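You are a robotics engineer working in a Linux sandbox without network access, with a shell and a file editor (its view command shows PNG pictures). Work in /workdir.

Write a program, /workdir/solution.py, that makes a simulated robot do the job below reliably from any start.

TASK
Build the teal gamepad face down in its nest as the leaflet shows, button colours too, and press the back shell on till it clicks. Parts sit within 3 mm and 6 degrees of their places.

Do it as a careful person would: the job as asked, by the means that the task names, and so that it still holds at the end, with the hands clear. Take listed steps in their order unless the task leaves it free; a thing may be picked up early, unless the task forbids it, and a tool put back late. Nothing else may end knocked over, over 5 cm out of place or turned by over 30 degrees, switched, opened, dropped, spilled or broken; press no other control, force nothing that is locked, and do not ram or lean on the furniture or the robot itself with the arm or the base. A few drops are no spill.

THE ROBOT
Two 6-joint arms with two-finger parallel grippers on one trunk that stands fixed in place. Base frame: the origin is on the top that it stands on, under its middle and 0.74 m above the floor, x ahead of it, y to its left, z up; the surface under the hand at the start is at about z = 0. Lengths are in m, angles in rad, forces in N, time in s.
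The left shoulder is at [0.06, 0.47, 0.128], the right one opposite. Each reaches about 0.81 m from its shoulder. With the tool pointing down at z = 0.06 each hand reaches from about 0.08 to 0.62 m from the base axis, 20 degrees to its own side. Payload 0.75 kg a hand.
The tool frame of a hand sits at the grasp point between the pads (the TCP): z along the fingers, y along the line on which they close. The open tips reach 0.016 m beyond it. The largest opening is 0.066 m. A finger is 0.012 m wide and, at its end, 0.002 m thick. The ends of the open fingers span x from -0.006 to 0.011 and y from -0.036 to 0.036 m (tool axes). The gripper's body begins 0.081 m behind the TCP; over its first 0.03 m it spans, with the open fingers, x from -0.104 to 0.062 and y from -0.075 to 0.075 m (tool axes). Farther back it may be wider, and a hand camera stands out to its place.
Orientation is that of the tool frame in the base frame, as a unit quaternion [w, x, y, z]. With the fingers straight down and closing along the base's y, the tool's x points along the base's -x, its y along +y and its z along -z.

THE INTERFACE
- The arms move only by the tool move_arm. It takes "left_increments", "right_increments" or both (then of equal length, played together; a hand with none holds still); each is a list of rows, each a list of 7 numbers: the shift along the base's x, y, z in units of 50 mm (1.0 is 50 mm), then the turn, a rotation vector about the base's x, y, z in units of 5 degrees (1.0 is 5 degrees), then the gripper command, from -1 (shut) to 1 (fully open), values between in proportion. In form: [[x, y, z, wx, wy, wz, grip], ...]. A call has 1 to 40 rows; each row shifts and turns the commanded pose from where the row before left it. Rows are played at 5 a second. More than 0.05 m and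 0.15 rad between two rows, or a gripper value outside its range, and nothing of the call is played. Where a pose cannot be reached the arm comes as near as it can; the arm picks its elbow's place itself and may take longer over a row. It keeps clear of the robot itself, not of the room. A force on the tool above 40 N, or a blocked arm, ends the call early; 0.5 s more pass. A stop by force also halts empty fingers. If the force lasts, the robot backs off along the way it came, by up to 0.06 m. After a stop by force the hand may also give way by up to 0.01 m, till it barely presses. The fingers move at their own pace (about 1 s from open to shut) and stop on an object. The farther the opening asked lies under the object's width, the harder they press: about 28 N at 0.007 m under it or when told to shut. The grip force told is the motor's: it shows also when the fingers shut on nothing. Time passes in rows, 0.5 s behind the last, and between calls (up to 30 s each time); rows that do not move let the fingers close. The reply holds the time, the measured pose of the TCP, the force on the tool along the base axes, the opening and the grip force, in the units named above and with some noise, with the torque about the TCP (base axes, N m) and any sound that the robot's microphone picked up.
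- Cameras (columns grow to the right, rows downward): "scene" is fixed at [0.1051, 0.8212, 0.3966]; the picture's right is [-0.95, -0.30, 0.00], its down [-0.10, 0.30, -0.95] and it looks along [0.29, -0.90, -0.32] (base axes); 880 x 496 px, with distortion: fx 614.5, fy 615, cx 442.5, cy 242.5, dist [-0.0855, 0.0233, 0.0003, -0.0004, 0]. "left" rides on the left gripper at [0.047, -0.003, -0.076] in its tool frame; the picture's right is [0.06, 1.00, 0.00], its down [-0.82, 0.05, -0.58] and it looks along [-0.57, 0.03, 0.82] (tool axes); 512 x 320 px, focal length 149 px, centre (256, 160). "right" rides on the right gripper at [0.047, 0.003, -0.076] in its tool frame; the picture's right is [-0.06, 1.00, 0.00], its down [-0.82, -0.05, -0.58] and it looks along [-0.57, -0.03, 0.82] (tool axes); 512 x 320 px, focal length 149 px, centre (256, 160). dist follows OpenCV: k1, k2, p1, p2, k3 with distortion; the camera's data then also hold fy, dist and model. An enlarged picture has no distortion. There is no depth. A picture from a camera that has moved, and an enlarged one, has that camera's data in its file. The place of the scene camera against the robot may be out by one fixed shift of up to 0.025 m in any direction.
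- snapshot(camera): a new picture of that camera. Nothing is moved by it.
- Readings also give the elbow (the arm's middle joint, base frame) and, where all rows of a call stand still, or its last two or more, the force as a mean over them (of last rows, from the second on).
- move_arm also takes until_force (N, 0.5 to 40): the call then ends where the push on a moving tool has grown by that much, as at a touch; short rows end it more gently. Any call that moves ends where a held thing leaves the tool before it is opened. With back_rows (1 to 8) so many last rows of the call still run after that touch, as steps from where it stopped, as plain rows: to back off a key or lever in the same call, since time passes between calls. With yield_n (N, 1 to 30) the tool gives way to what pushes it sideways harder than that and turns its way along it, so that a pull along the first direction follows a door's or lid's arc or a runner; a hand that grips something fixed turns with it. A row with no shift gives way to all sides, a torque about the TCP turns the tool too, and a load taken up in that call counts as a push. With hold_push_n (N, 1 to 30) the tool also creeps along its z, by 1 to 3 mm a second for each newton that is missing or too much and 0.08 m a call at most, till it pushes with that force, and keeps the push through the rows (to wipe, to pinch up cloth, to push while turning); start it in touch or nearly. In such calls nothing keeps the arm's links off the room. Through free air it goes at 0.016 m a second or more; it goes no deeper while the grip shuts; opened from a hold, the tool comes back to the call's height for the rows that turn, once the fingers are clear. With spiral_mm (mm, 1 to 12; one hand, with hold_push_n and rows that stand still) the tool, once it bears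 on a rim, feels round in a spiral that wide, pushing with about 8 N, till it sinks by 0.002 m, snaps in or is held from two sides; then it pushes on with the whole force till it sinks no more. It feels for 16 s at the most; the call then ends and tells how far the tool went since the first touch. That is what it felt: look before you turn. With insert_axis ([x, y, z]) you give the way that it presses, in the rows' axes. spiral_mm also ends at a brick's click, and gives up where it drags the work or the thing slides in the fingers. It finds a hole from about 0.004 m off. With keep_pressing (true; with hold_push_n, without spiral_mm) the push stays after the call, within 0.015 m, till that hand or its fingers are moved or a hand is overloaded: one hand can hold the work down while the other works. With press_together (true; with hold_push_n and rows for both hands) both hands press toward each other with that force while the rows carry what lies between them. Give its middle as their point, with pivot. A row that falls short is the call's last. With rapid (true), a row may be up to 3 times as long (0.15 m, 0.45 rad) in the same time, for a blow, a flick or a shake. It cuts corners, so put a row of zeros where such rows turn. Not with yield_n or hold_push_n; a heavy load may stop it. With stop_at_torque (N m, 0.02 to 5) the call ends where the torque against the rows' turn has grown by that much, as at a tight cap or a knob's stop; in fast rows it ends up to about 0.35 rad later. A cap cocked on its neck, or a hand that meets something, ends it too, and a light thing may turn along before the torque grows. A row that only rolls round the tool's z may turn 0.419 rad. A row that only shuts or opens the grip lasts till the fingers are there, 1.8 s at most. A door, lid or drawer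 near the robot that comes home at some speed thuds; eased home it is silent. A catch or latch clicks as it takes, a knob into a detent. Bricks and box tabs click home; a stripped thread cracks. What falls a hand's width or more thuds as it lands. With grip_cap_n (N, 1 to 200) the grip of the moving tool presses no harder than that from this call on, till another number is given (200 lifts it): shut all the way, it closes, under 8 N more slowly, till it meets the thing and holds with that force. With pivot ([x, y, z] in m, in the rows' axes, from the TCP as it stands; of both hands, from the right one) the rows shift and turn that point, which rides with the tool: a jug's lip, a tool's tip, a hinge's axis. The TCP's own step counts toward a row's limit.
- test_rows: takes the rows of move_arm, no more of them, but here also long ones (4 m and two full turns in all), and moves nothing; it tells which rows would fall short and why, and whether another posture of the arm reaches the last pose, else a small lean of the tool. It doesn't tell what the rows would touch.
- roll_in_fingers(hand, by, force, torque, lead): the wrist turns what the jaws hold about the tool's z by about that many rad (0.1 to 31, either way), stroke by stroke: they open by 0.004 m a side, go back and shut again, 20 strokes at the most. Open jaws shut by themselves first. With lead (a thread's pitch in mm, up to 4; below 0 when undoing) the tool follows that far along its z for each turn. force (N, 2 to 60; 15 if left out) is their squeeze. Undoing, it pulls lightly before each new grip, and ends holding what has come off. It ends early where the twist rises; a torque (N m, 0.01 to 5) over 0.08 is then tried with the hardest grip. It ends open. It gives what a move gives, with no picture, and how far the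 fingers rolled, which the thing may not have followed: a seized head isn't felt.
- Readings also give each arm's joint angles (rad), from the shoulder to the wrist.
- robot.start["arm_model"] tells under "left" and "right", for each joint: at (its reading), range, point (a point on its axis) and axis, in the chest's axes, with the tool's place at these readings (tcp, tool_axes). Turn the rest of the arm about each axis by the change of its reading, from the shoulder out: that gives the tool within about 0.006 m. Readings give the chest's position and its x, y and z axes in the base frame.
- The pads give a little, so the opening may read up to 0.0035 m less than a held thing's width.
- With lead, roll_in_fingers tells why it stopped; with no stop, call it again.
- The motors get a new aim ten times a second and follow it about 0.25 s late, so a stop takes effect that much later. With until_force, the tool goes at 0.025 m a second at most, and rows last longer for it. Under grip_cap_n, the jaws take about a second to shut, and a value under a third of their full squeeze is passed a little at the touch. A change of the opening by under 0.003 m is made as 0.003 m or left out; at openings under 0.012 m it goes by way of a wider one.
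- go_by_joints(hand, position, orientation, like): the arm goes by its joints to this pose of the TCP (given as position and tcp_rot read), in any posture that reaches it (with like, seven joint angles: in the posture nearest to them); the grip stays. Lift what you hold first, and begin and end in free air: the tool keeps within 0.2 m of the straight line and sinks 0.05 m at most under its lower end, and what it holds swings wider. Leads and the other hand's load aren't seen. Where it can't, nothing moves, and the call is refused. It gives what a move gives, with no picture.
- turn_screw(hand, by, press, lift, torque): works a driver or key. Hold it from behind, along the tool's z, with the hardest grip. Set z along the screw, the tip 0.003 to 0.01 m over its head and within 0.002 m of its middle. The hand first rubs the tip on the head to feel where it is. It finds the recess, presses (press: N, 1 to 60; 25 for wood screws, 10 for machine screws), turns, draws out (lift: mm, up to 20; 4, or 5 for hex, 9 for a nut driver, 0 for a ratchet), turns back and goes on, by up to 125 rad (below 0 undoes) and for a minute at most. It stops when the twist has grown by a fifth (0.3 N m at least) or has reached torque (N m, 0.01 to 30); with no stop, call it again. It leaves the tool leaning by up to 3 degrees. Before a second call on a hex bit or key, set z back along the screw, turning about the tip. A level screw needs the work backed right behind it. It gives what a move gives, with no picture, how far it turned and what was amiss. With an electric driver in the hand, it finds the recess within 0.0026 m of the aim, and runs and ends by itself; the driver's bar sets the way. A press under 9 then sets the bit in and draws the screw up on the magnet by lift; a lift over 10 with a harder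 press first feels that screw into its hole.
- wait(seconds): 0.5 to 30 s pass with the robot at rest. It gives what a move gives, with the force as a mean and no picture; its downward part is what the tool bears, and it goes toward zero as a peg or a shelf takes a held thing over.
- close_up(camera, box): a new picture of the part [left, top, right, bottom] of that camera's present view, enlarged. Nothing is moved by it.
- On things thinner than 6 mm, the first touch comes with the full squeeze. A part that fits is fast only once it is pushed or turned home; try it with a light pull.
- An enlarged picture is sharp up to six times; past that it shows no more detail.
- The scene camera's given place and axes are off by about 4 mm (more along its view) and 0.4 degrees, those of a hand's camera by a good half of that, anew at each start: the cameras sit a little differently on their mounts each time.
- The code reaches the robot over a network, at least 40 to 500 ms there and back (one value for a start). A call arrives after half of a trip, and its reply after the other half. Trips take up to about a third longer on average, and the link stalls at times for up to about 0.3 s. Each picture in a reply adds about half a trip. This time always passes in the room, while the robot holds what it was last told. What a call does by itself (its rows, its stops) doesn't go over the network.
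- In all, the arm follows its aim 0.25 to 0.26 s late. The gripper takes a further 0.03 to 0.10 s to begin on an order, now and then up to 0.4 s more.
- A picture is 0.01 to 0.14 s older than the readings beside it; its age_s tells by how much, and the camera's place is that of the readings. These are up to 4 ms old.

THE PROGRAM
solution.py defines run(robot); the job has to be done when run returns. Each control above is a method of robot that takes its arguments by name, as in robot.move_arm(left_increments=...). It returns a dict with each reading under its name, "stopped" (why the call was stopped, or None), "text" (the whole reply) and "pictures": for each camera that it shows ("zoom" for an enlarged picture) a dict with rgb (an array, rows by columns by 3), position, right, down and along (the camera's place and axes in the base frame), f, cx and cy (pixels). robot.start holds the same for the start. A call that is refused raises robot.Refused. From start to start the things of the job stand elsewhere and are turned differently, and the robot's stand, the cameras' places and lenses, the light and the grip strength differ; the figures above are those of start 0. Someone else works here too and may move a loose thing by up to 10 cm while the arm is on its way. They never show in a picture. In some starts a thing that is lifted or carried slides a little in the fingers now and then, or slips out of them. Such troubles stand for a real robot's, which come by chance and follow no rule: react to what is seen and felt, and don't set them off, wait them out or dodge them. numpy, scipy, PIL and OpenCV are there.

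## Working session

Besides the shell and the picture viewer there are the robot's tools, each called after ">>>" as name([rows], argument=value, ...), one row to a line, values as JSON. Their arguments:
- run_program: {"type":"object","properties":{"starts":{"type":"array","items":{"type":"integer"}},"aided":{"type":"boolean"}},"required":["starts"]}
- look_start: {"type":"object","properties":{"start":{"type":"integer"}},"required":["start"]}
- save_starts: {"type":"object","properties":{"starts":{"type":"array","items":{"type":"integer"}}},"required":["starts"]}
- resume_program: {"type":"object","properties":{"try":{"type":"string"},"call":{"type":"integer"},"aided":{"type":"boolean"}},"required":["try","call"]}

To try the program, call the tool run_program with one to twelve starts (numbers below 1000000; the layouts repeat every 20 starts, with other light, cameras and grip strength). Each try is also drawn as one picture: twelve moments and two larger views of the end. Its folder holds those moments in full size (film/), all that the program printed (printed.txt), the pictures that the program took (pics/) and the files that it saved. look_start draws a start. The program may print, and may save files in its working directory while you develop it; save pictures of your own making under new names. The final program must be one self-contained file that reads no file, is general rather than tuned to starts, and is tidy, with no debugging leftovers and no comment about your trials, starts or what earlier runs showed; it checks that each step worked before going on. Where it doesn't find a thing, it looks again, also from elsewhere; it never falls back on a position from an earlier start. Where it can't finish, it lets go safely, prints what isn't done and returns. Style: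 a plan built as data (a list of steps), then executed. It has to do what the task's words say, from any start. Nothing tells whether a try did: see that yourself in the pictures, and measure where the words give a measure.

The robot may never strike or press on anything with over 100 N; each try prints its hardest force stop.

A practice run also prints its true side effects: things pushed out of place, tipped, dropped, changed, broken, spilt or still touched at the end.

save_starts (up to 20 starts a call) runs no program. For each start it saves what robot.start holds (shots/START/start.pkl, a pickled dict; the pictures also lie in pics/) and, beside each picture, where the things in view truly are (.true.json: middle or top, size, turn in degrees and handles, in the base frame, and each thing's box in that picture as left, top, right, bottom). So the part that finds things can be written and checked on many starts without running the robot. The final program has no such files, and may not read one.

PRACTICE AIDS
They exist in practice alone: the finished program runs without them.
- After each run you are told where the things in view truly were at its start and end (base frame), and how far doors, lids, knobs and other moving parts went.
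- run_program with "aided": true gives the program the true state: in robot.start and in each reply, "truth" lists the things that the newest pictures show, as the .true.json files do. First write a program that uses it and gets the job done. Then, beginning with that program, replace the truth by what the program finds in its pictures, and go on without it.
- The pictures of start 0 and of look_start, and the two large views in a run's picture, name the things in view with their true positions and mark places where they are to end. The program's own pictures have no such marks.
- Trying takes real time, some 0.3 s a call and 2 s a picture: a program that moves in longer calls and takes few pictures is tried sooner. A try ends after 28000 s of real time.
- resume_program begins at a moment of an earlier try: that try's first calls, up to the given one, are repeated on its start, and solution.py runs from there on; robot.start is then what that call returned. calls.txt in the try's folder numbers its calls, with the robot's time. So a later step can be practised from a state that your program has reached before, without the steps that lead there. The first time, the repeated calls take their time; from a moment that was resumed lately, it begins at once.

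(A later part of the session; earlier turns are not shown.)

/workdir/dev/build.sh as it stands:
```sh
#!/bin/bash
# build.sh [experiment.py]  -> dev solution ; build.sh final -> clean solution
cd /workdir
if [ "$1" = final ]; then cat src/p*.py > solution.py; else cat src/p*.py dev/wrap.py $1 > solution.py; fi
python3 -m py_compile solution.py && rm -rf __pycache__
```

```bash
cd /workdir; cat src/p7_job.py
```

```text
# ---------------------------------------------------------------------------------- job

# Sights are (distance, slant from the vertical, bearing); a search pass adds where to look, around the nest.
CALIBRATION_SIGHTS = [(210, 30, -50), (190, 35, 20), (190, 25, -120), (170, 40, -70), (230, 30, -20), (230, 30, -90)]
SEARCH_PASSES = [((-150, -10, 125), range(-280, 281, 140), (245, 20, None)),
                 ((-200, -75, 50, 160), range(-350, 351, 140), (230, 15, 120)),
                 ((-150, -10, 125), range(-420, 421, 140), (215, 35, -90))]
INSERTION_SHIFTS = [(0, 0), (0, 0), (1.2, 0), (-1.2, 0), (0, 1.2), (0, -1.2)]
TRIES = 8


class Builder:
    """Does the steps of the plan with both arms."""

    def __init__(self, robot):
        self.robot = robot
        self.arms = [Arm(robot, side) for side in ("left", "right")]
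        self.bench = Bench()
        self.parked = set()
        self.setbacks = 0           # in the present step; they make the planner try other grasps and views
        self.chance = np.random.default_rng(0)

    def route(self, arm, goal, exact=False):
        """Move a hand to a pose by a free way; an exact one ends with a leg of its own."""
        stops = choose_route(arm, goal, self.bench.terrain(layer=45))
        legs = [arm.line(start, end, 30) for start, end in zip(stops, stops[1:])]
        if exact and len(legs) > 1:
            arm.follow(np.concatenate(legs[:-1]))
            arm.slide_to(goal, 12)
        elif legs:
            arm.follow(np.concatenate(legs))

    def park(self, arm):
        if arm not in self.parked:
            self.route(arm, hand_pose((260, 370 * arm.sign, 190), -20 * arm.sign, 0))
            self.parked.add(arm)

    def travel(self, arm, goal, exact=False):
        """Move a hand to a pose, with the other one out of its way."""
        for other in self.arms:
            if other is not arm:
                self.park(other)
        self.parked.discard(arm)
        self.route(arm, goal, exact)

    def visits(self, point, sights, arms=None):
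        """Bring a camera to each sight (distance, slant, bearing) of a point that is in reach; yields its arm."""
        for distance, slant, bearing in sights:
            if bearing is None and self.setbacks > 1:
                bearing = self.chance.uniform(-180, 180)
            terrain = self.bench.terrain()
            options = [(*choose_viewpoint(arm, point, distance, slant, bearing, terrain), arm) for arm in arms or self.arms]
            hand, _, arm = min(options, key=lambda option: option[1] + 0.5 * (option[2] in self.parked))
            if hand is not None:
                arm.grip = WIDEST
                self.travel(arm, hand)
                yield arm

    # ---- getting to know the robot and the bench

    def calibrate(self):
        """Measure each arm's camera mount and joint offsets on the front shell."""
        bench, sightings = self.bench, []
        for arm in self.arms:
            for x, y in ((270, 70), (220, 0), (330, 130), (180, 150)):
                self.travel(arm, hand_pose((x, y * arm.sign, 190), -25 * arm.sign, -10))
                fit = bench.spot_shell(arm.look(grid((0, 600), (-600, 600))))
                if fit.quality > 0.55 and self.measure_fingers(arm):
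                    break
            else:
                raise Trouble(f"the {arm.side} camera does not find the front shell")
            if bench.shell is None:
                bench.shell = level(fit.pose)
            pose, whites = fit.pose, []
            sights = [(distance, slant, bearing * arm.sign) for distance, slant, bearing in CALIBRATION_SIGHTS]
            for _ in chain([arm], self.visits(apply(bench.shell, (-22, 0, RIM)), sights, [arm])):
                view = arm.look(bench.shell_model.corners(pose, 14))
                fit = refine(bench.shell_model, pose, view, (6, 4, *FINE), belief(pose, 10, 3))
                if fit.quality > 0.6:
                    sightings.append((arm, arm.angles, inv(view.camera) @ fit.pose))
                    floor = view.sample(view.project(apply(fit.pose, grid(range(-2, 10, 2), range(-8, 9, 2), FLOOR)))[None])
                    whites.append(np.median(floor[0], 0))
                    pose = bench.shell = fit_arms(self.arms, sightings, bench.shell)
                if len(whites) == 5:
                    break
            if len(whites) < 3:
                raise Trouble(f"the {arm.side} arm could not be calibrated")
            arm.balance = 1 / np.median([white / white.mean() for white in whites], 0)

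    def measure_fingers(self, arm):
        """Find where the camera sits against the fingertips."""
        fits = []
        for opening in (54, 36):
            arm.set_grip(opening)
            view = arm.look(apply(arm.pose, grid((-16, 12), (-opening / 2 - 14, opening / 2 + 14))))
            view.camera, view.covers, view.rgb = arm.mount, [], 16 * np.sqrt(view.rgb)
            fits.append(refine(fingers_model(arm.opening), np.eye(4), view, (6, 4, 2, 1, 0.5, 0.5), belief(np.eye(4), 3, 0.2)))
        good = [gap(fit.pose, np.eye(4)) for fit in fits if fit.quality > 0.75]
        if good:
            arm.mount = inv(moved(np.eye(4), np.mean(good, 0))) @ arm.mount
        return bool(good)

    def find_leaflet(self):
        bench = self.bench
        for y in (0, -120, 120):
            for arm in self.visits(apply(bench.shell, (190, y, 45)), [(290, 45, 0), (250, 35, 20)]):
                fit = bench.spot_leaflet(arm.look(apply(bench.shell, grid((150, 240), (y - 260, y + 260), 45))))
                if fit.quality > 0.65 and fit.count > 90:
                    bench.leaflet = fit.pose
                    return
        raise Trouble("the leaflet is not to be found")

    def read_leaflet(self):
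        """Give each button the hole that the leaflet shows for its colour; two views must agree."""
        bench, readings = self.bench, []
        sights = [(250, 55, 0), (290, 60, 15), (220, 50, -15), (330, 65, 0), (190, 45, 0), (370, 65, -10)]
        for arm in self.visits(apply(bench.leaflet, DIAMOND), sights):
            colours = bench.read_colours(arm.look(apply(bench.leaflet, DIAMOND + grid((-30, 30), (-30, 30)))))
            if colours and colours in readings:
                for hole, colour in colours.items():
                    bench.parts[f"{colour} button"].seat = pose_of((*BUTTON_HOLES[hole], FLOOR - STEM_LENGTH))
                print("The leaflet shows:", colours)
                return
            readings.append(colours)
        raise Trouble("the button colours in the leaflet can't be made out")

    def search(self, wanted, near, passes):
        """Look over the bench, nearest places first, until the wanted parts have been seen well."""
        bench = self.bench
        for xs, ys, sight in passes:
            spots = list(apply(bench.shell, grid(xs, ys, 10)))
            while spots and any(part.score < SURE for part in wanted):
                near = spots.pop(int(np.argmin(np.linalg.norm((spots - near) * [1, 1.3, 0], axis=1))))
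                for arm in self.visits(near, [sight]):
                    bench.scan(arm.look(near + grid((-85, 85), (-85, 85))))

    def survey(self):
        start = [arm for arm in self.arms if arm not in self.parked][0].pose[:3, 3]
        for part in self.bench.parts.values():
            part.lose(self.bench.shell[:3, 3])
        self.search(self.bench.parts.values(), start, SEARCH_PASSES[:1])
        self.bench.sort_twins()

    def confirm(self, part):
        """Look at the part from close by; tells whether it is about where it was thought to be."""
        model = part.model
        middle, distance = apply(part.pose, model.middle), 115 + model.radius
        facing = heading_of(-part.pose[:3, 2]) if 25 < tilt_of(part.pose) < 100 else None
        best = Fit(part.pose)
        for arm in self.visits(middle, [(distance, 25, facing), (distance + 30, 5, None), (distance + 20, 35, 90)]):
            fit = self.bench.identify(part, arm.look(model.corners(part.pose, 25)))
            best = fit if fit.score > best.score else best
            if best.score > SURE:
                break
        if best.score < DOUBTFUL + 0.05:
            part.lose(middle)
            return False
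        part.pose, part.score = best.pose, best.score
        return True

    def locate(self, part):
        """See the part from close by; where it isn't there, search for it."""
        for search_pass in SEARCH_PASSES:
            if part.pose is not None and self.confirm(part):
                return
            self.search([part], part.last_place, [search_pass])
        if part.pose is None or not self.confirm(part):
            raise Trouble(f"the {part.name} is not to be found")

    def see_shell(self, arm, covers=()):
        """The front shell's pose as this arm finds it from where it is, or None."""
        bench = self.bench
        if bench.closed():
            return None
        view = bench.shell_view(arm.look(bench.shell_model.corners(bench.shell, 6)), covers)
        fit = track(bench.shell_model, view, belief(bench.shell, (3, 3, 1.5), (0.4, 0.4, 1.5)), 8)
        if fit.quality > 0.5 and fit.count > 40:
            bench.shell = level(fit.pose)
            return fit.pose
        return None

    def find_shell(self):
        """Look for the front shell afresh, in case that its board has been shifted."""
        bench = self.bench
        for arm in self.visits(apply(bench.shell, (-22, 0, RIM)), [(210, 20, None), (290, 20, None)]):
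            if self.see_shell(arm) is not None:
                return
            fit = bench.spot_shell(arm.look(bench.shell_model.corners(bench.shell, 110)))
            shift = gap(fit.pose, bench.shell)
            if fit.quality > 0.55 and fit.count > 150 and norm(shift[:3]) < 130 and norm(shift[3:]) < 0.6:
                bench.shell = level(fit.pose)

    # ---- handling the parts

    def approach(self, part):
        """Plan the part's carry and bring the hand over it, planning anew if it lies otherwise than thought."""
        bench, model = self.bench, part.model
        for _ in range(3):
            terrain = bench.terrain(without=part)
            holds = [replace(hold, cost=hold.cost + self.chance.uniform(0, 1.5 * self.setbacks))
                     for arm in self.arms for hold in holds_on(part, arm, terrain)]
            load = plan_transfer(part, holds, self.arms, bench)
            hand, arm = part.pose @ load.hold.grasp, load.hold.arm
            arm.grip = load.hold.opening
            self.travel(arm, raised(hand, apply(part.pose, model.points)[:, 2].max() + 20 - hand[2, 3]), exact=True)
            view = bench.part_view(arm.look(model.corners(part.pose, 10)), part)
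            sway = 0.5 if abs(part.pose[2, 2]) > 0.9995 else 3
            fit = track(model, view, belief(part.pose, (4, 4, 1.5), (sway, sway, 3)), 7)
            if fit.quality < 0.5:
                raise Trouble(f"the {part.name} is no longer where it was")
            change, part.pose = gap(fit.pose @ load.hold.grasp, hand), fit.pose
            hand = part.pose @ load.hold.grasp
            if norm(change[:3]) < 6 and norm(change[3:]) < 0.1 and norm(gap(arm.within_reach(hand), hand)) < 1:
                return load
        raise Trouble(f"the {part.name} can't be made out well enough to take it")

    def pick(self, part):
        """Take the part up; gives the transfer that is then under way."""
        load = self.approach(part)
        hold, arm = load.hold, load.hold.arm
        hand = part.pose @ hold.grasp
        if arm.descend(hand) > 2.5 or norm(gap(arm.pose, hand)[:2]) > 3.5:
            arm.rise(25)
            raise Trouble(f"the fingers do not get around the {part.name}")
        arm.set_grip(0)
        if not arm.holds(hold.width):
            arm.set_grip(hold.opening)
            arm.rise(30)
            raise Trouble(f"the fingers missed the {part.name}")
        planned = inv(hold.grasp)
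        load.held = moved(planned, gap(inv(arm.pose) @ part.pose, planned) * [1, 0, 1, 0, 1, 0])
        arm.load = load
        part.lose(hand[:3, 3])
        self.draw_out(arm, 15 + part.entry)
        if part.lifted:
            self.measure_turn(arm)
        return arm.load

    def draw_out(self, arm, height):
        """Lift the load; one that is part way in its seat is first lined up with it, lest it hook the shell."""
        part, pose = arm.load.part, arm.pose @ arm.load.held
        seat = spun_like(self.bench.shell @ part.seat, pose)
        offset = gap(pose, seat)
        if 1 < norm(offset[:2]) < 9 and offset[2] < part.entry + 3 and tilt_of(pose) < 20:
            arm.slide_to(raised(seat, max(offset[2] + 2, part.entry + 1)) @ inv(arm.load.held), 3)
        arm.rise(height)

    def measure_load(self, arm):
        """Find how the part sits in the fingers now; gives the view, or None if it can't be made out."""
        load, model = arm.load, arm.load.part.model
        view = arm.look(model.corners(arm.pose @ load.held, 9))
        hand = arm.pose
        expected = hand @ load.held
        fit = track(model, view, belief(expected, (1.5, 0.6, 1), (1, 1.5, 3), hand[:3, :3]), 3)
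        if fit.quality < 0.8:
            swung = hand @ turned(Y, np.arange(-30, 31, 10)) @ load.held
            slid = track(model, view, belief(expected, (5, 0.6, 5), (2, 15, 4), hand[:3, :3]), 7, swung)
            fit = slid if slid.quality > fit.quality + 0.12 and slid.found > 1.25 * fit.found else fit
        if fit.quality < 0.45:
            return None
        load.held = inv(hand) @ (fit.pose if load.part.ways == 1 else spun_like(fit.pose, expected))
        return view

    def measure_turn(self, arm):
        """Find how a part is turned that shows this only when lifted, and plan its carry anew."""
        load, part = arm.load, arm.load.part
        view = self.measure_load(arm)
        if view is None:
            raise Trouble(f"the {part.name} can't be made out in the fingers")
        pose = arm.pose @ load.held
        fits = [refine(part.lifted, start, view, FINE[2:], belief(start, 0.5, (1, 1, 4)))
                for start in pose @ turned(Z, np.arange(-45, 45, 5))]
        turn = inv(pose) @ spun_like(pose, max(fits, key=lambda fit: fit.quality).pose)
        load.held = load.held @ turn
        hold = replace(load.hold, grasp=inv(turn) @ load.hold.grasp)
        arm.load = replace(plan_transfer(part, [hold], self.arms, self.bench), held=load.held)

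    def measure_shell(self, arm, hover):
        """The front shell's pose as this arm finds it, from as near to a pose as the load allows."""
        bench, load = self.bench, arm.load
        shifts = grid((0, -40, 40, -80, 80), (0, -40, 40, -80, 80), 12)
        shifts[0] = 0
        hands = pose_of(shifts) @ hover
        usable = arm.reaches(hands) & (free_room(arm, hands, bench.terrain()) >= 8) | ~shifts.any(1)

        def merit(hand):
            view = bench.shell_view(arm.preview(hand), [(load.part.model.solids, hand @ load.held)])
            return min(150, len(visible_edges(bench.shell_model, bench.shell, view)[0])) - 0.6 * norm(gap(hand, hover))

        for hand in sorted(hands[usable], key=merit, reverse=True)[:3]:
            if norm(gap(hand, arm.pose) * [1, 1, 1, 99, 99, 99]) > 10:
                self.travel(arm, hand, exact=True)
            shell = self.see_shell(arm, [(load.part.model.solids, arm.pose @ load.held)])
            if shell is not None:
                return shell
        raise Trouble("the front shell is not where it was")

    def insert(self, load):
        """Set the held part into its seat and let go; where it catches, try again a little to each side."""
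        part, arm = load.part, load.hold.arm
        seat, hover = inv(self.bench.shell) @ raised(load.target, -part.release), part.entry + 18
        depth = part.release - 1.5
        for attempt, (ahead, aside) in enumerate(INSERTION_SHIFTS):
            shell = self.measure_shell(arm, raised(self.bench.shell @ seat @ inv(load.held), hover))
            above = raised(shell @ seat @ inv(load.held), hover)
            if norm(gap(above, arm.pose)[:3]) > 12:
                self.travel(arm, above, exact=True)
            seen = self.measure_load(arm)
            slip = gap(inv(load.held), load.hold.grasp)
            if seen is None or np.degrees(norm(slip[3:5])) > 15:
                raise Trouble(f"the {part.name} has shifted in the fingers")
            goal = shell @ seat @ inv(load.held)
            across = unit(goal[:3, 1] * (X + Y))
            goal = pose_of(ahead * np.cross(across, Z) + aside * across) @ goal
            height = depth + arm.descend(raised(goal, depth), part.entry + 0.8 - depth)
            if height < part.release + 0.6 + 0.25 * attempt:
                self.let_go(arm)
                return
            self.draw_out(arm, hover - height)
        raise Trouble(f"the {part.name} does not go into its place")

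    def let_go(self, arm):
        load, arm.load = arm.load, None
        load.part.pose = arm.pose @ load.held
        arm.set_grip(min(load.hold.width + 5, WIDEST))
        arm.rise(max(10, apply(load.part.pose, load.part.model.points)[:, 2].max() + 18 - arm.pose[2, 3]))

    def set_down(self, load):
        arm = load.hold.arm
        self.travel(arm, raised(load.target @ inv(load.held), 25), exact=True)
        self.measure_load(arm)
        if arm.descend(raised(load.target @ inv(load.held), -1), 4) > 12 and self.setbacks < 3:
            arm.rise(20)
            raise Trouble(f"something is in the way under the {load.part.name}")
        self.let_go(arm)

    def check(self, part, arm):
        """Make sure that the part sits in its seat: more slanting views must show that than deny it."""
        bench, model, votes = self.bench, part.model, 0
        middle = pose_of(model.middle)
        sights = [(150 + model.radius, 35, bearing) for bearing in (None, 60 * arm.sign, -60 * arm.sign, -130 * arm.sign)]
        for _ in self.visits(apply(bench.shell @ part.seat, model.middle), sights, [arm]):
            shell = self.see_shell(arm, [(model.solids, bench.shell @ part.seat)])
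            seat = (bench.shell if shell is None else shell) @ part.seat
            view = bench.part_view(arm.look(model.corners(seat, 8)), part)
            fit = track(model, view, belief(seat, 1.5, 4), 5)
            error = gap(fit.pose @ middle, seat @ middle)
            sight = unit((seat @ middle)[:3, 3] - view.camera[:3, 3])
            across, along = norm(np.cross(error[:3], sight)), abs(error[:3] @ sight)
            askew = np.degrees(max(norm(error[3:5]), abs(error[5]) * (part.ways == 1)))
            if fit.quality > 0.5:
                votes += 1 if across < (3 if shell is None else 1.7) and along < 4 and askew < 4.5 else -1
            if votes > 0:
                part.seated = True
                return
        raise Trouble(f"the {part.name} does not sit right")

    def clear_hands(self):
        """Set down what is still held, and give up the place of what has slipped out."""
        for arm in self.arms:
            load = arm.load
            if load:
                arm.set_grip(0)
                if arm.holds(load.hold.width):
                    load.target = plan_set_down(load, self.arms, self.bench)
                    self.set_down(load)
                else:
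                    load.part.lose(arm.pose[:3, 3])
                    arm.load = None

    def recover(self):
        self.clear_hands()
        if self.bench.leaflet is not None and not self.bench.closed():
            self.find_shell()

    # ---- the steps of the assembly

    def install(self, name):
        part = self.bench.parts[name]
        for arm in self.arms:
            arm.clicked = False
        while part.stopovers < 8:
            self.locate(part)
            load = self.pick(part)
            if load.final:
                self.insert(load)
                return self.check(part, load.hold.arm)
            self.set_down(load)
            part.stopovers += 1
        raise Trouble(f"the {name} can't be brought within reach of its place")

    def press_home(self, name):
        """Press the part down with shut fingers until it clicks; if it won't, have it set on anew."""
        part = self.bench.parts[name]
        if not part.seated:
            self.install(name)
        for spot in LABEL + grid([0], (0, 15, -15)):
            place = apply(self.bench.shell @ part.seat, spot)
            hands = hand_pose(place, *(a.ravel() for a in np.meshgrid(np.arange(-180, 180, 15), (0, -5, -10, -15))))
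            arm = min(self.arms, key=lambda arm: strain(arm, hands).min())
            hand = hands[strain(arm, hands).argmin()]
            arm.grip = 0
            self.travel(arm, raised(hand, 25), exact=True)
            arm.set_grip(0)
            height = arm.descend(raised(hand, -4), 8) - 4
            if height < part.entry - 3 and not arm.clicked:
                arm.press()
            arm.rise(30)
            if any(arm.clicked for arm in self.arms):
                print(f"The {name} has clicked home.")
                return
        part.seated = False
        raise Trouble(f"the {name} does not click home")

    def stand_clear(self):
        self.clear_hands()
        for arm in sorted(self.arms, key=lambda arm: arm.pose[2, 3]):
            self.park(arm)

    def attempt(self, action, *arguments):
        """Do a step, recovering and starting over after trouble; tells whether it got done."""
        for self.setbacks in range(TRIES):
            try:
                if self.setbacks:
                    self.recover()
                getattr(self, action)(*arguments)
                return True
            except Exception as trouble:
                print(f"Trouble: {trouble}.")
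        return False


PLAN = [
    ("calibrate",),
    ("find_leaflet",),
    ("read_leaflet",),
    ("survey",),
    ("install", "red button"),
    ("install", "yellow button"),
    ("install", "blue button"),
    ("install", "green button"),
    ("install", "cross"),
    ("install", "left pad"),
    ("install", "right pad"),
    ("install", "left motor"),
    ("install", "right motor"),
    ("install", "main board"),
    ("install", "battery"),
    ("install", "back shell"),
    ("press_home", "back shell"),
]


def run(robot):
    builder = Builder(robot)
    for done, step in enumerate(PLAN):
        if not builder.attempt(*step):
            print("Not done:", "; ".join(" ".join(step).replace("_", " ") for step in PLAN[done:]))
            break
    if not builder.attempt("stand_clear"):
        print("Not done: the hands are not clear of the work.")
```

```bash
cd /workdir; cat dev/wrap.py dev/lv.py dev/dv.py dev/ins.py; dev/build.sh; cd dev; (time python3 t11.py c 019_start21 019_start22 019_start24 019_start27 019_start29 > /tmp/c1.txt 2>&1 &  python3 t11.py c 019_start30 019_start32 019_start35 019_start36 019_start40 > /tmp/c2.txt 2>&1; wait); cat /tmp/c1.txt /tmp/c2.txt
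```

```text
# ===== dev wrapper =====
import pickle, time, traceback, sys, os
np.set_printoptions(precision=2, suppress=True, linewidth=200)
LOG = []; DBG = []; SAVE = True
def ps(T): return f"{T[:3,3].round(1)} tilt {tilt_of(T):.1f} yaw {heading_of(T[:3,0]):.1f}"
def pack(r):
    r = dict(r)
    if r.get('pictures'):
        r['pictures'] = {k: {**p, 'rgb': cv2.imencode('.png', p['rgb'], [cv2.IMWRITE_PNG_COMPRESSION, 1])[1]} for k, p in r['pictures'].items()}
    return r
def unpack_reply(r):
    r = dict(r)
    if r.get('pictures'):
        r['pictures'] = {k: {**p, 'rgb': cv2.imdecode(p['rgb'], 1)} for k, p in r['pictures'].items()}
    return r
class Logged:
    def __init__(s, robot): s.r = robot; s.start = robot.start; s.Refused = robot.Refused; s.t = 0
    def __getattr__(s, name):
        if name.startswith('__'): raise AttributeError(name)
        def call(**k):
            if s.t > 2300: raise KeyboardInterrupt('dev time limit')
            r = getattr(s.r, name)(**k); LOG.append((name, k, pack(r))); s.t = r.get('time_s', s.t)
            if r.get('stopped'): say('STOPPED', r['stopped'])
            if r.get('heard'): say('HEARD', r['heard'])
            return r
        return call
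    def __reduce__(s): return (str, ('robot',))
ROBOT = None
_print = print; LINES = []
def say(*a): LINES.append(' '.join(map(str, (f"[{len(LOG)} {ROBOT.t if ROBOT else 0:.0f}s]", *a))))
def print(*a, **k):
    if ROBOT and sys.exc_info()[0] and not isinstance(sys.exc_info()[1], Trouble): a = (*a, 'BUG', traceback.format_exc()[-700:])
    if ROBOT: say('>>>', *a); _print(f"[{len(LOG)}]", *a, **k)
    else: _print(*a, **k)
def draw(view, items, s=1, gam=0.7, text=''):
    im = (255*np.clip(view.rgb[..., ::-1]/255, 0, 1)**gam).astype(np.uint8); im = cv2.resize(im, None, fx=s, fy=s, interpolation=cv2.INTER_CUBIC)
    for model, pose in items:
        if isinstance(model, list):
            for so in model:
                h = cv2.convexHull(np.round(np.clip(view.project(apply(pose, so.points))*s-0.5, -4000, 4000)*8).astype(np.int32)); cv2.polylines(im, [h], True, (0, 200, 255), 1, cv2.LINE_AA, 3)
            continue
        e, a = visible_edges(model, pose, view)
        if len(e) == 0: continue
        sc = view.scale_at(apply(pose, model.middle))
        n, t, st = match_edges(e, a, pose, view, max(2, .4*sc)); uv = view.project(apply(pose, e['at'])); miss = abs(((t-uv)*n).sum(1))
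        for p, m, w in zip(uv, miss, st): cv2.circle(im, tuple(np.round((p*s-0.5)*8).astype(int)), 6, (0, 255, 0) if m < max(.8, .2*sc) and w > 0.3 else (255, 0, 255), -1, cv2.LINE_AA, 3)
    cv2.putText(im, text, (3, 14), 0, 0.45, (0, 255, 255), 1)
    return im
_look = Arm.look
VIEWS = {}; LOOKS = []
def look(self, *a, **k):
    v = _look(self, *a, **k); v.call = len(LOG); v.arm = self.side; v.angles = self.angles
    B = BUILDER.bench
    LOOKS.append(dict(call=v.call, who=who(), arm=self.side, camera=v.camera, hand=self.pose, opening=self.opening, balance=self.balance, shell=B.shell, leaflet=B.leaflet,
                      offsets=self.offsets, mount=self.mount, angles=self.angles, grip=self.grip,
                      parts={n: (p.pose, p.score, p.seated, p.seat) for n, p in B.parts.items()}))
    return v
Arm.look = look
_refine = refine
def refine(model, pose, view, *a, **k):
    f = _refine(model, pose, view, *a, **k)
    for v in [view]:
        if hasattr(v, 'call'):
            key = (v.call, id(model))
            if key not in VIEWS or VIEWS[key][0] < f.quality:
                VIEWS[key] = (f.quality, cv2.imencode('.jpg', draw(v, [(model, f.pose)], text=f"{v.call} {v.arm[0]} q{f.quality:.2f} n{f.count} {ps(f.pose)}"), [1, 88])[1])
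    return f
_run = globals().get("run")
def run(robot):
    global ROBOT
    t = time.time(); ROBOT = Logged(robot)
    try: globals().get('experiment', _run)(ROBOT)
    except BaseException: traceback.print_exc(file=sys.stdout)
    finally:
        if SAVE: pickle.dump(dict(start=pack(robot.start), log=LOG), open('log.pkl', 'wb'))
        pickle.dump(KEEP, open('keep.pkl', 'wb')); pickle.dump(LOOKS, open('looks.pkl', 'wb'))
        os.makedirs('dbg', exist_ok=True); seen = {}
        for (c, _), (q, b) in VIEWS.items():
            seen[c] = seen.get(c, -1)+1; open(f'dbg/{c:04d}_{seen[c]}.jpg', 'wb').write(b.tobytes())
        print('sim', round(ROBOT.t), 'real', round(time.time()-t), 'cpu', round(time.process_time())); open('dev.txt', 'w').write('\n'.join(LINES)+'\n')

def _wrap(cls, name, after=None, before=None):
    f = getattr(cls, name) if cls else globals()[name]
    def g(*a, **k):
        if before: before(*a, **k)
        r = f(*a, **k)
        if after: after(r, *a, **k)
        return r
    setattr(cls, name, g) if cls else globals().__setitem__(name, g)
D6 = np.array([1, 1, 1, 57.3, 57.3, 57.3])
def gs(g): return str((g*D6).round(1))
def hs(h): return f"az {heading_of(np.cross(h[:3,1], Z)):.0f} lean {(180-tilt_of(h))*np.sign(h[2,0]):.0f}"
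def who(): return next((fr.function for fr in inspect.stack(0)[2:9] if fr.function in ('search', 'find_shell', 'pick', 'approach', 'measure_load', 'see_shell', 'check', 'confirm', 'insert', 'set_down', 'press_home')), '')
import inspect
KEEP = []
_wrap(Builder, '__init__', lambda r, s, robot: globals().__setitem__('BUILDER', s))
_wrap(Builder, 'calibrate', lambda r, s: say('shell', ps(s.bench.shell)))
_wrap(Builder, 'survey', lambda r, s: say('survey', *[f"{n}:{p.score:.2f}" for n, p in s.bench.parts.items()]))
_wrap(Builder, 'install', before=lambda s, n: say('=====', n))
_wrap(Builder, 'press_home', before=lambda s, n: say('===== press'))
_wrap(Builder, 'confirm', lambda r, s, p: say('located', ps(p.pose), f"s{p.score:.2f}") if r else say('not confirmed', p.last_place.round()))
_wrap(None, 'plan_transfer', lambda t, p, *a: say('plan', t.hold.arm.side, 'final' if t.final else f'RELAY {t.target[:3,3].round()}', f"c{t.cost:.1f} w{t.hold.width} o{t.hold.opening}", 'pick', hs(p.pose@t.hold.grasp) if p.pose is not None else '-', 'put', hs(t.target@t.hold.grasp), f"q3 {t.hold.arm.chain.inverse(t.target@t.hold.grasp)[2]:.2f}"))
_wrap(Arm, 'set_grip', lambda r, s, o: o == 0 and say(f'  grip {s.opening:.1f}'))
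_wrap(Builder, 'measure_turn', lambda r, s, a: say('  turn', ps(a.pose@a.load.held)))
STEPS = []
_wrap(Arm, 'slide_to', lambda r, s, g, *a: STEPS.append((gap(s.pose, g)[2], s.push, s.pose)))
def _desc(r, s, g, entry=0):
    say(f'  down {who()} left {r:.1f}', gs(gap(s.pose, g)), ' '.join(f"{gap(p, g)[2]:.1f}/{norm(gap(p, g)[:2]):.1f}/{f:.0f}" for _, f, p in STEPS))
_wrap(Arm, 'descend', _desc, before=lambda *a: STEPS.clear())
_wrap(Arm, 'press', lambda r, s: say('  press', s.clicked, ' '.join(f"{p[2,3]:.1f}/{f:.0f}" for _, f, p in STEPS)), before=lambda *a: STEPS.clear())
def _keep(f, m, v, prior, *a):
    if not hasattr(v, 'arm'): return
    w = who(); arm = [a for a in BUILDER.arms if a.side == v.arm][0]; g = gap(f.pose, prior[0]); extra = ''
    if w == 'measure_load': g = np.r_[g[:3] @ arm.pose[:3, :3], g[3:] @ arm.pose[:3, :3]]
    if w == 'check':
        e = gap(f.pose@pose_of(m.middle), prior[0]@pose_of(m.middle))[:3]; sg = unit(apply(prior[0], m.middle)-v.camera[:3, 3]); extra = f"across {norm(np.cross(e, sg)):.1f} along {e@sg:.1f}"
    say(f'  {w} q{f.quality:.2f} n{f.count}', gs(g), extra)
    names = [n for n, p in BUILDER.bench.parts.items() if m is p.model]
    KEEP.append(dict(call=v.call, who=w, name=names[0] if names else 'shell', arm=v.arm, camera=v.camera, hand=arm.pose, opening=arm.opening,
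                     balance=arm.balance, prior=prior[0], pose=f.pose, q=f.quality, shell=BUILDER.bench.shell))
_wrap(None, 'track', _keep)
from replay import *
from replay import _print
sys.path.insert(0,'/workdir')
_L={}
def log(run):
    if run not in _L: _L.clear(); _L[run]=pickle.load(open(f'/workdir/runs/{run}/log.pkl','rb'))['log']
    return _L[run]
def pic(run,c): return unpack_reply(log(run)[c-1][2])['pictures']['zoom']
def kept(run,test=lambda k:True):
    for k in pickle.load(open(f'/workdir/runs/{run}/keep.pkl','rb')):
        if test(k): yield k,View(pic(run,k['call']),k['camera'],k['balance'],[(fingers_model(round(k['opening'])).solids,k['hand'])])
def sheet(ims,cols=3,scale=1):
    ims=[cv2.resize(i,None,fx=scale,fy=scale,interpolation=cv2.INTER_AREA) for i in ims]; ims+=[ims[0]*0]*(-len(ims)%cols)
    if os.path.exists('/workdir/v/a.png'): os.remove('/workdir/v/a.png')
    cv2.imwrite('/workdir/v/a.png',np.vstack([np.hstack(ims[k:k+cols]) for k in range(0,len(ims),cols)]))

_K={}
def looks(run):
    if run not in _K: _K[run]={k['call']:k for k in pickle.load(open(f'/workdir/runs/{run}/looks.pkl','rb'))}
    return _K[run]
_B=[]
def state(run,c):
    """bench and view as they were at call c"""
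    k=looks(run)[c]
    if not _B: _B.append(Bench())
    B=_B[0]; B.shell=k['shell']; B.leaflet=k['leaflet']
    for n,(pose,score,seated,seat) in k['parts'].items():
        p=B.parts[n]; p.pose,p.score,p.seated,p.seat=pose,score,seated,seat
    return B,View(pic(run,c),k['camera'],k['balance'],[(fingers_model(round(k['opening'])).solids,k['hand'])])
def builder(run,c):
    class R: start=unpack_reply(pickle.load(open(f'/workdir/runs/{run}/log.pkl','rb'))['start'])
    b=Builder(R); B,v=state(run,c); b.bench=B
    for k in sorted(looks(run)):
        if k<=c:
            L=looks(run)[k]; a=[a for a in b.arms if a.side==L['arm']][0]
            a.offsets,a.mount,a.angles,a.opening,a.grip=L['offsets'],L['mount'],L['angles'],L['opening'],L['grip']
    return b,v
"""dv.py RUN COLS call[_k] ... : debug overlays (or raw views)"""
from lv import *
from replay import _print
run=sys.argv[1]; ims=[]
for a in sys.argv[3:]:
    c,k=(a.split('_')+['0'])[:2]; c=int(c)
    f=f'/workdir/runs/{run}/dbg/{c:04d}_{k}.jpg'
    if os.path.exists(f): ims.append(cv2.imread(f))
    elif c in looks(run): B,v=state(run,c); ims.append(draw(v,[],text=str(c)))
    else: _print('no',c)
sheet(ims,int(sys.argv[2]))
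import re,sys,glob,collections
rows=collections.defaultdict(list)
for f in sorted(sum([glob.glob(f'/workdir/runs/{a}*/dev.txt') for a in sys.argv[1:]],[])):
    name=None; L=open(f).read().split('\n'); run=f.split('/')[-2][-2:]
    for i,l in enumerate(L):
        m=re.search('===== (.*)',l)
        if m: name=m.group(1).split()[-1]
        m=re.search(r'down insert left (\S+) \[(.*?)\] (.*)',l)
        if m:
            g=[float(x) for x in m.group(2).split()]; force=m.group(3).split()[-1].split('/')[-1]; res='ok'
            for k in L[i+1:]:
                if 'down insert' in k: res='RETRY'; break
                if 'Trouble' in k: res='BAD' if 'sit right' in k else 'NOGO'; break
                if '=====' in k: break
            rows[name].append((float(m.group(1))-1.5,(g[0]**2+g[1]**2)**.5,force,res,run))
for n,r in rows.items():
    r.sort(); ok=[x for x in r if x[3]=='ok']
    print(n,len(r),'ok heights',' '.join(f'{x[0]:.1f}' for x in ok[::max(1,len(ok)//8)]),'| top',' '.join(f'{x[0]:.1f}/{x[1]:.1f}/{x[2]}' for x in ok[-3:]))
    print('    ',' '.join(f'{x[3]}{x[4]}:{x[0]:.1f}/{x[1]:.1f}/{x[2]}' for x in r if x[3]!='ok'))
019_start21 14s 64:redbu 0.80 t1 | 122:redbu 0.60 t94 | 124:redbu 0.68 t13 | 126:redbu 0.63 t6 | 165:yelbu 0.90 t1 | 193:blubu 0.87 t0 | 219:grebu 0.83 t0 | 258:croc 0.23 t2 | 260:croc 0.75 t3 | 292:lefft 0.92 t1 | 323:right 0.89 t1 | 357:lef m 0.85 t89 | 382:lef m 0.83 t89 | 409:lef m 0.81 t0 | 439:rig m 0.89 t1 | 471:mai b 0.83 t0 | 499:batat 0.86 t11 | 503:batat 0.91 t2 | 507:batat 0.89 t3 | 511:batat 0.91 t1 | 540:bac s 0.93 t0 | 558:bac s 0.91 t1
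019_start22 35s 64:redbu 0.85 t0 | 104:yelbu 0.90 t1 | 133:blubu 0.89 t2 | 162:grebu 0.85 t1 | 189:croc 0.73 t0 | 219:lefft 0.91 t1 | 247:right 0.86 t1 | 277:lef m 0.84 t1 | 308:rig m 0.66 t3 | 310:rig m 0.70 t3 | 312:rig m 0.59 t1 | 319:rig m 0.62 t8 | 321:rig m 0.64 t4 | 323:rig m 0.62 t1 | 330:rig m 0.63 t8 | 332:rig m 0.74 t10 | 351:rig m 0.71 t6 | 379:mai b 0.78 t2 | 421:mai b 0.66 t10 | 423:mai b 0.71 t10
019_start24 8s 63:redbu 0.92 t1 | 91:yelbu 0.97 t4 | 145:blubu 0.84 t0 | 195:blubu 0.63 t89 | 197:blubu 0.72 t2 | 230:blubu 0.88 t0 | 259:grebu 0.79 t1 | 285:croc 0.65 t1 | 287:croc 0.26 t2 | 289:croc 0.92 t2 | 320:lefft 0.88 t1 | 348:right 0.86 t1 | 380:lef m 0.89 t1 | 411:rig m 0.71 t7 | 442:mai b 0.77 t3 | 472:batat 0.85 t1 | 500:bac s 0.87 t1
019_start27 32s 69:redbu 0.88 t0 | 99:yelbu 0.92 t0 | 126:blubu 0.82 t80 | 149:blubu 0.79 t79 | 179:grebu 0.78 t1 | 209:croc 0.85 t1 | 233:croc 0.63 t2 | 235:croc 0.85 t1 | 266:lefft 0.88 t1 | 296:right 0.83 t1 | 326:lef m 0.80 t1 | 357:rig m 0.90 t2 | 388:mai b 0.82 t0 | 406:mai b 0.81 t1 | 582:mai b 0.51 t1 | 584:mai b 0.64 t79 | 586:mai b - | 716:mai b 0.55 t45 | 718:mai b 0.61 t50 | 720:mai b 0.52 t63 | 726:mai b 0.59 t60 | 728:mai b 0.51 t86 | 730:mai b 0.52 t84 | 734:mai b 0.52 t83 | 736:mai b 0.52 t83 | 738:mai b 0.51 t83 | 772:mai b 0.48 t5 | 774:mai b 0.53 t85 | 776:mai b - | 906:mai b 0.50 t85 | 908:mai b 0.53 t86 | 910:mai b -
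019_start29 5s 73:redbu 0.94 t0 | 100:yelbu 0.91 t1 | 132:blubu 0.86 t1 | 170:grebu 0.62 t1 | 172:grebu 0.56 t1 | 174:grebu 0.79 t0 | 214:croc 0.78 t0 | 240:croc 0.81 t0 | 273:lefft 0.95 t1 | 302:right 0.89 t1 | 329:lef m 0.86 t1 | 358:rig m 0.79 t1 | 389:mai b 0.82 t43
019_start30 8s 70:redbu 0.89 t0 | 162:redbu 0.62 t1 | 164:redbu 0.99 t4 | 191:yelbu 0.88 t0 | 219:blubu 0.89 t0 | 259:grebu 0.87 t0 | 288:croc 0.42 t3 | 290:croc 0.94 t2 | 317:croc 0.82 t1 | 351:lefft 0.91 t1 | 391:lefft 0.93 t10 | 433:right 0.90 t1 | 468:lef m 0.76 t11 | 506:rig m 0.87 t1 | 537:mai b 0.80 t0 | 567:batat 0.91 t1 | 597:bac s 0.94 t0
019_start32 10s 64:redbu 0.79 t1 | 158:redbu 0.62 t15 | 160:redbu 0.68 t11 | 166:redbu 0.80 t11 | 195:yelbu 0.95 t0 | 234:blubu 0.89 t1 | 263:grebu 0.78 t80 | 290:grebu 0.87 t80 | 319:croc 0.78 t0 | 352:lefft 0.90 t1 | 382:right 0.94 t1 | 412:lef m 0.81 t0 | 443:rig m 0.86 t1 | 475:mai b 0.80 t0 | 506:batat 0.22 t3 | 508:batat 0.97 t1 | 538:bac s 0.89 t1
019_start35 10s 69:redbu 0.95 t1 | 98:yelbu 0.97 t7 | 166:yelbu 0.66 t169 | 168:yelbu 0.95 t0 | 183:yelbu 0.66 t166 | 185:yelbu 0.90 t7 | 201:yelbu 0.73 t1 | 216:yelbu 0.62 t166 | 233:yelbu 0.63 t166 | 235:yelbu 0.90 t6 | 254:yelbu 0.39 t5 | 256:yelbu 0.63 t174 | 258:yelbu 0.55 t173 | 269:yelbu 0.63 t177
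019_start36 14s 62:redbu 0.90 t1 | 89:yelbu 0.92 t0 | 116:blubu 0.79 t1 | 145:grebu 0.73 t80 | 147:grebu 0.68 t79 | 172:grebu 0.88 t79 | 206:grebu 0.83 t0 | 236:croc 0.76 t1 | 266:lefft 0.90 t1 | 300:right 0.90 t1 | 342:lef m 0.81 t1 | 374:rig m 0.69 t0 | 376:rig m 0.86 t1 | 405:mai b 0.84 t1 | 434:batat 0.89 t8 | 438:batat 0.89 t5 | 442:batat 0.96 t1 | 484:batat 0.21 t7 | 486:batat 0.08 t0 | 488:batat 0.89 t2 | 518:bac s 0.87 t1
019_start40 10s 65:redbu 0.91 t1 | 97:yelbu 0.86 t1 | 124:blubu 0.92 t1 | 151:grebu 0.86 t1 | 216:croc 0.86 t0 | 239:croc 0.78 t0 | 273:lefft 0.87 t1 | 304:right 0.87 t1 | 333:lef m 0.88 t1 | 364:rig m 0.81 t1 | 397:mai b 0.61 t53 | 399:mai b 0.59 t53 | 401:mai b 0.53 t58 | 424:mai b 0.75 t43 | 453:batat 0.82 t0 | 552:batat 0.88 t3 | 580:bac s 0.88 t2
real	1m35.261s
user	1m34.349s
sys	0m0.385s
```

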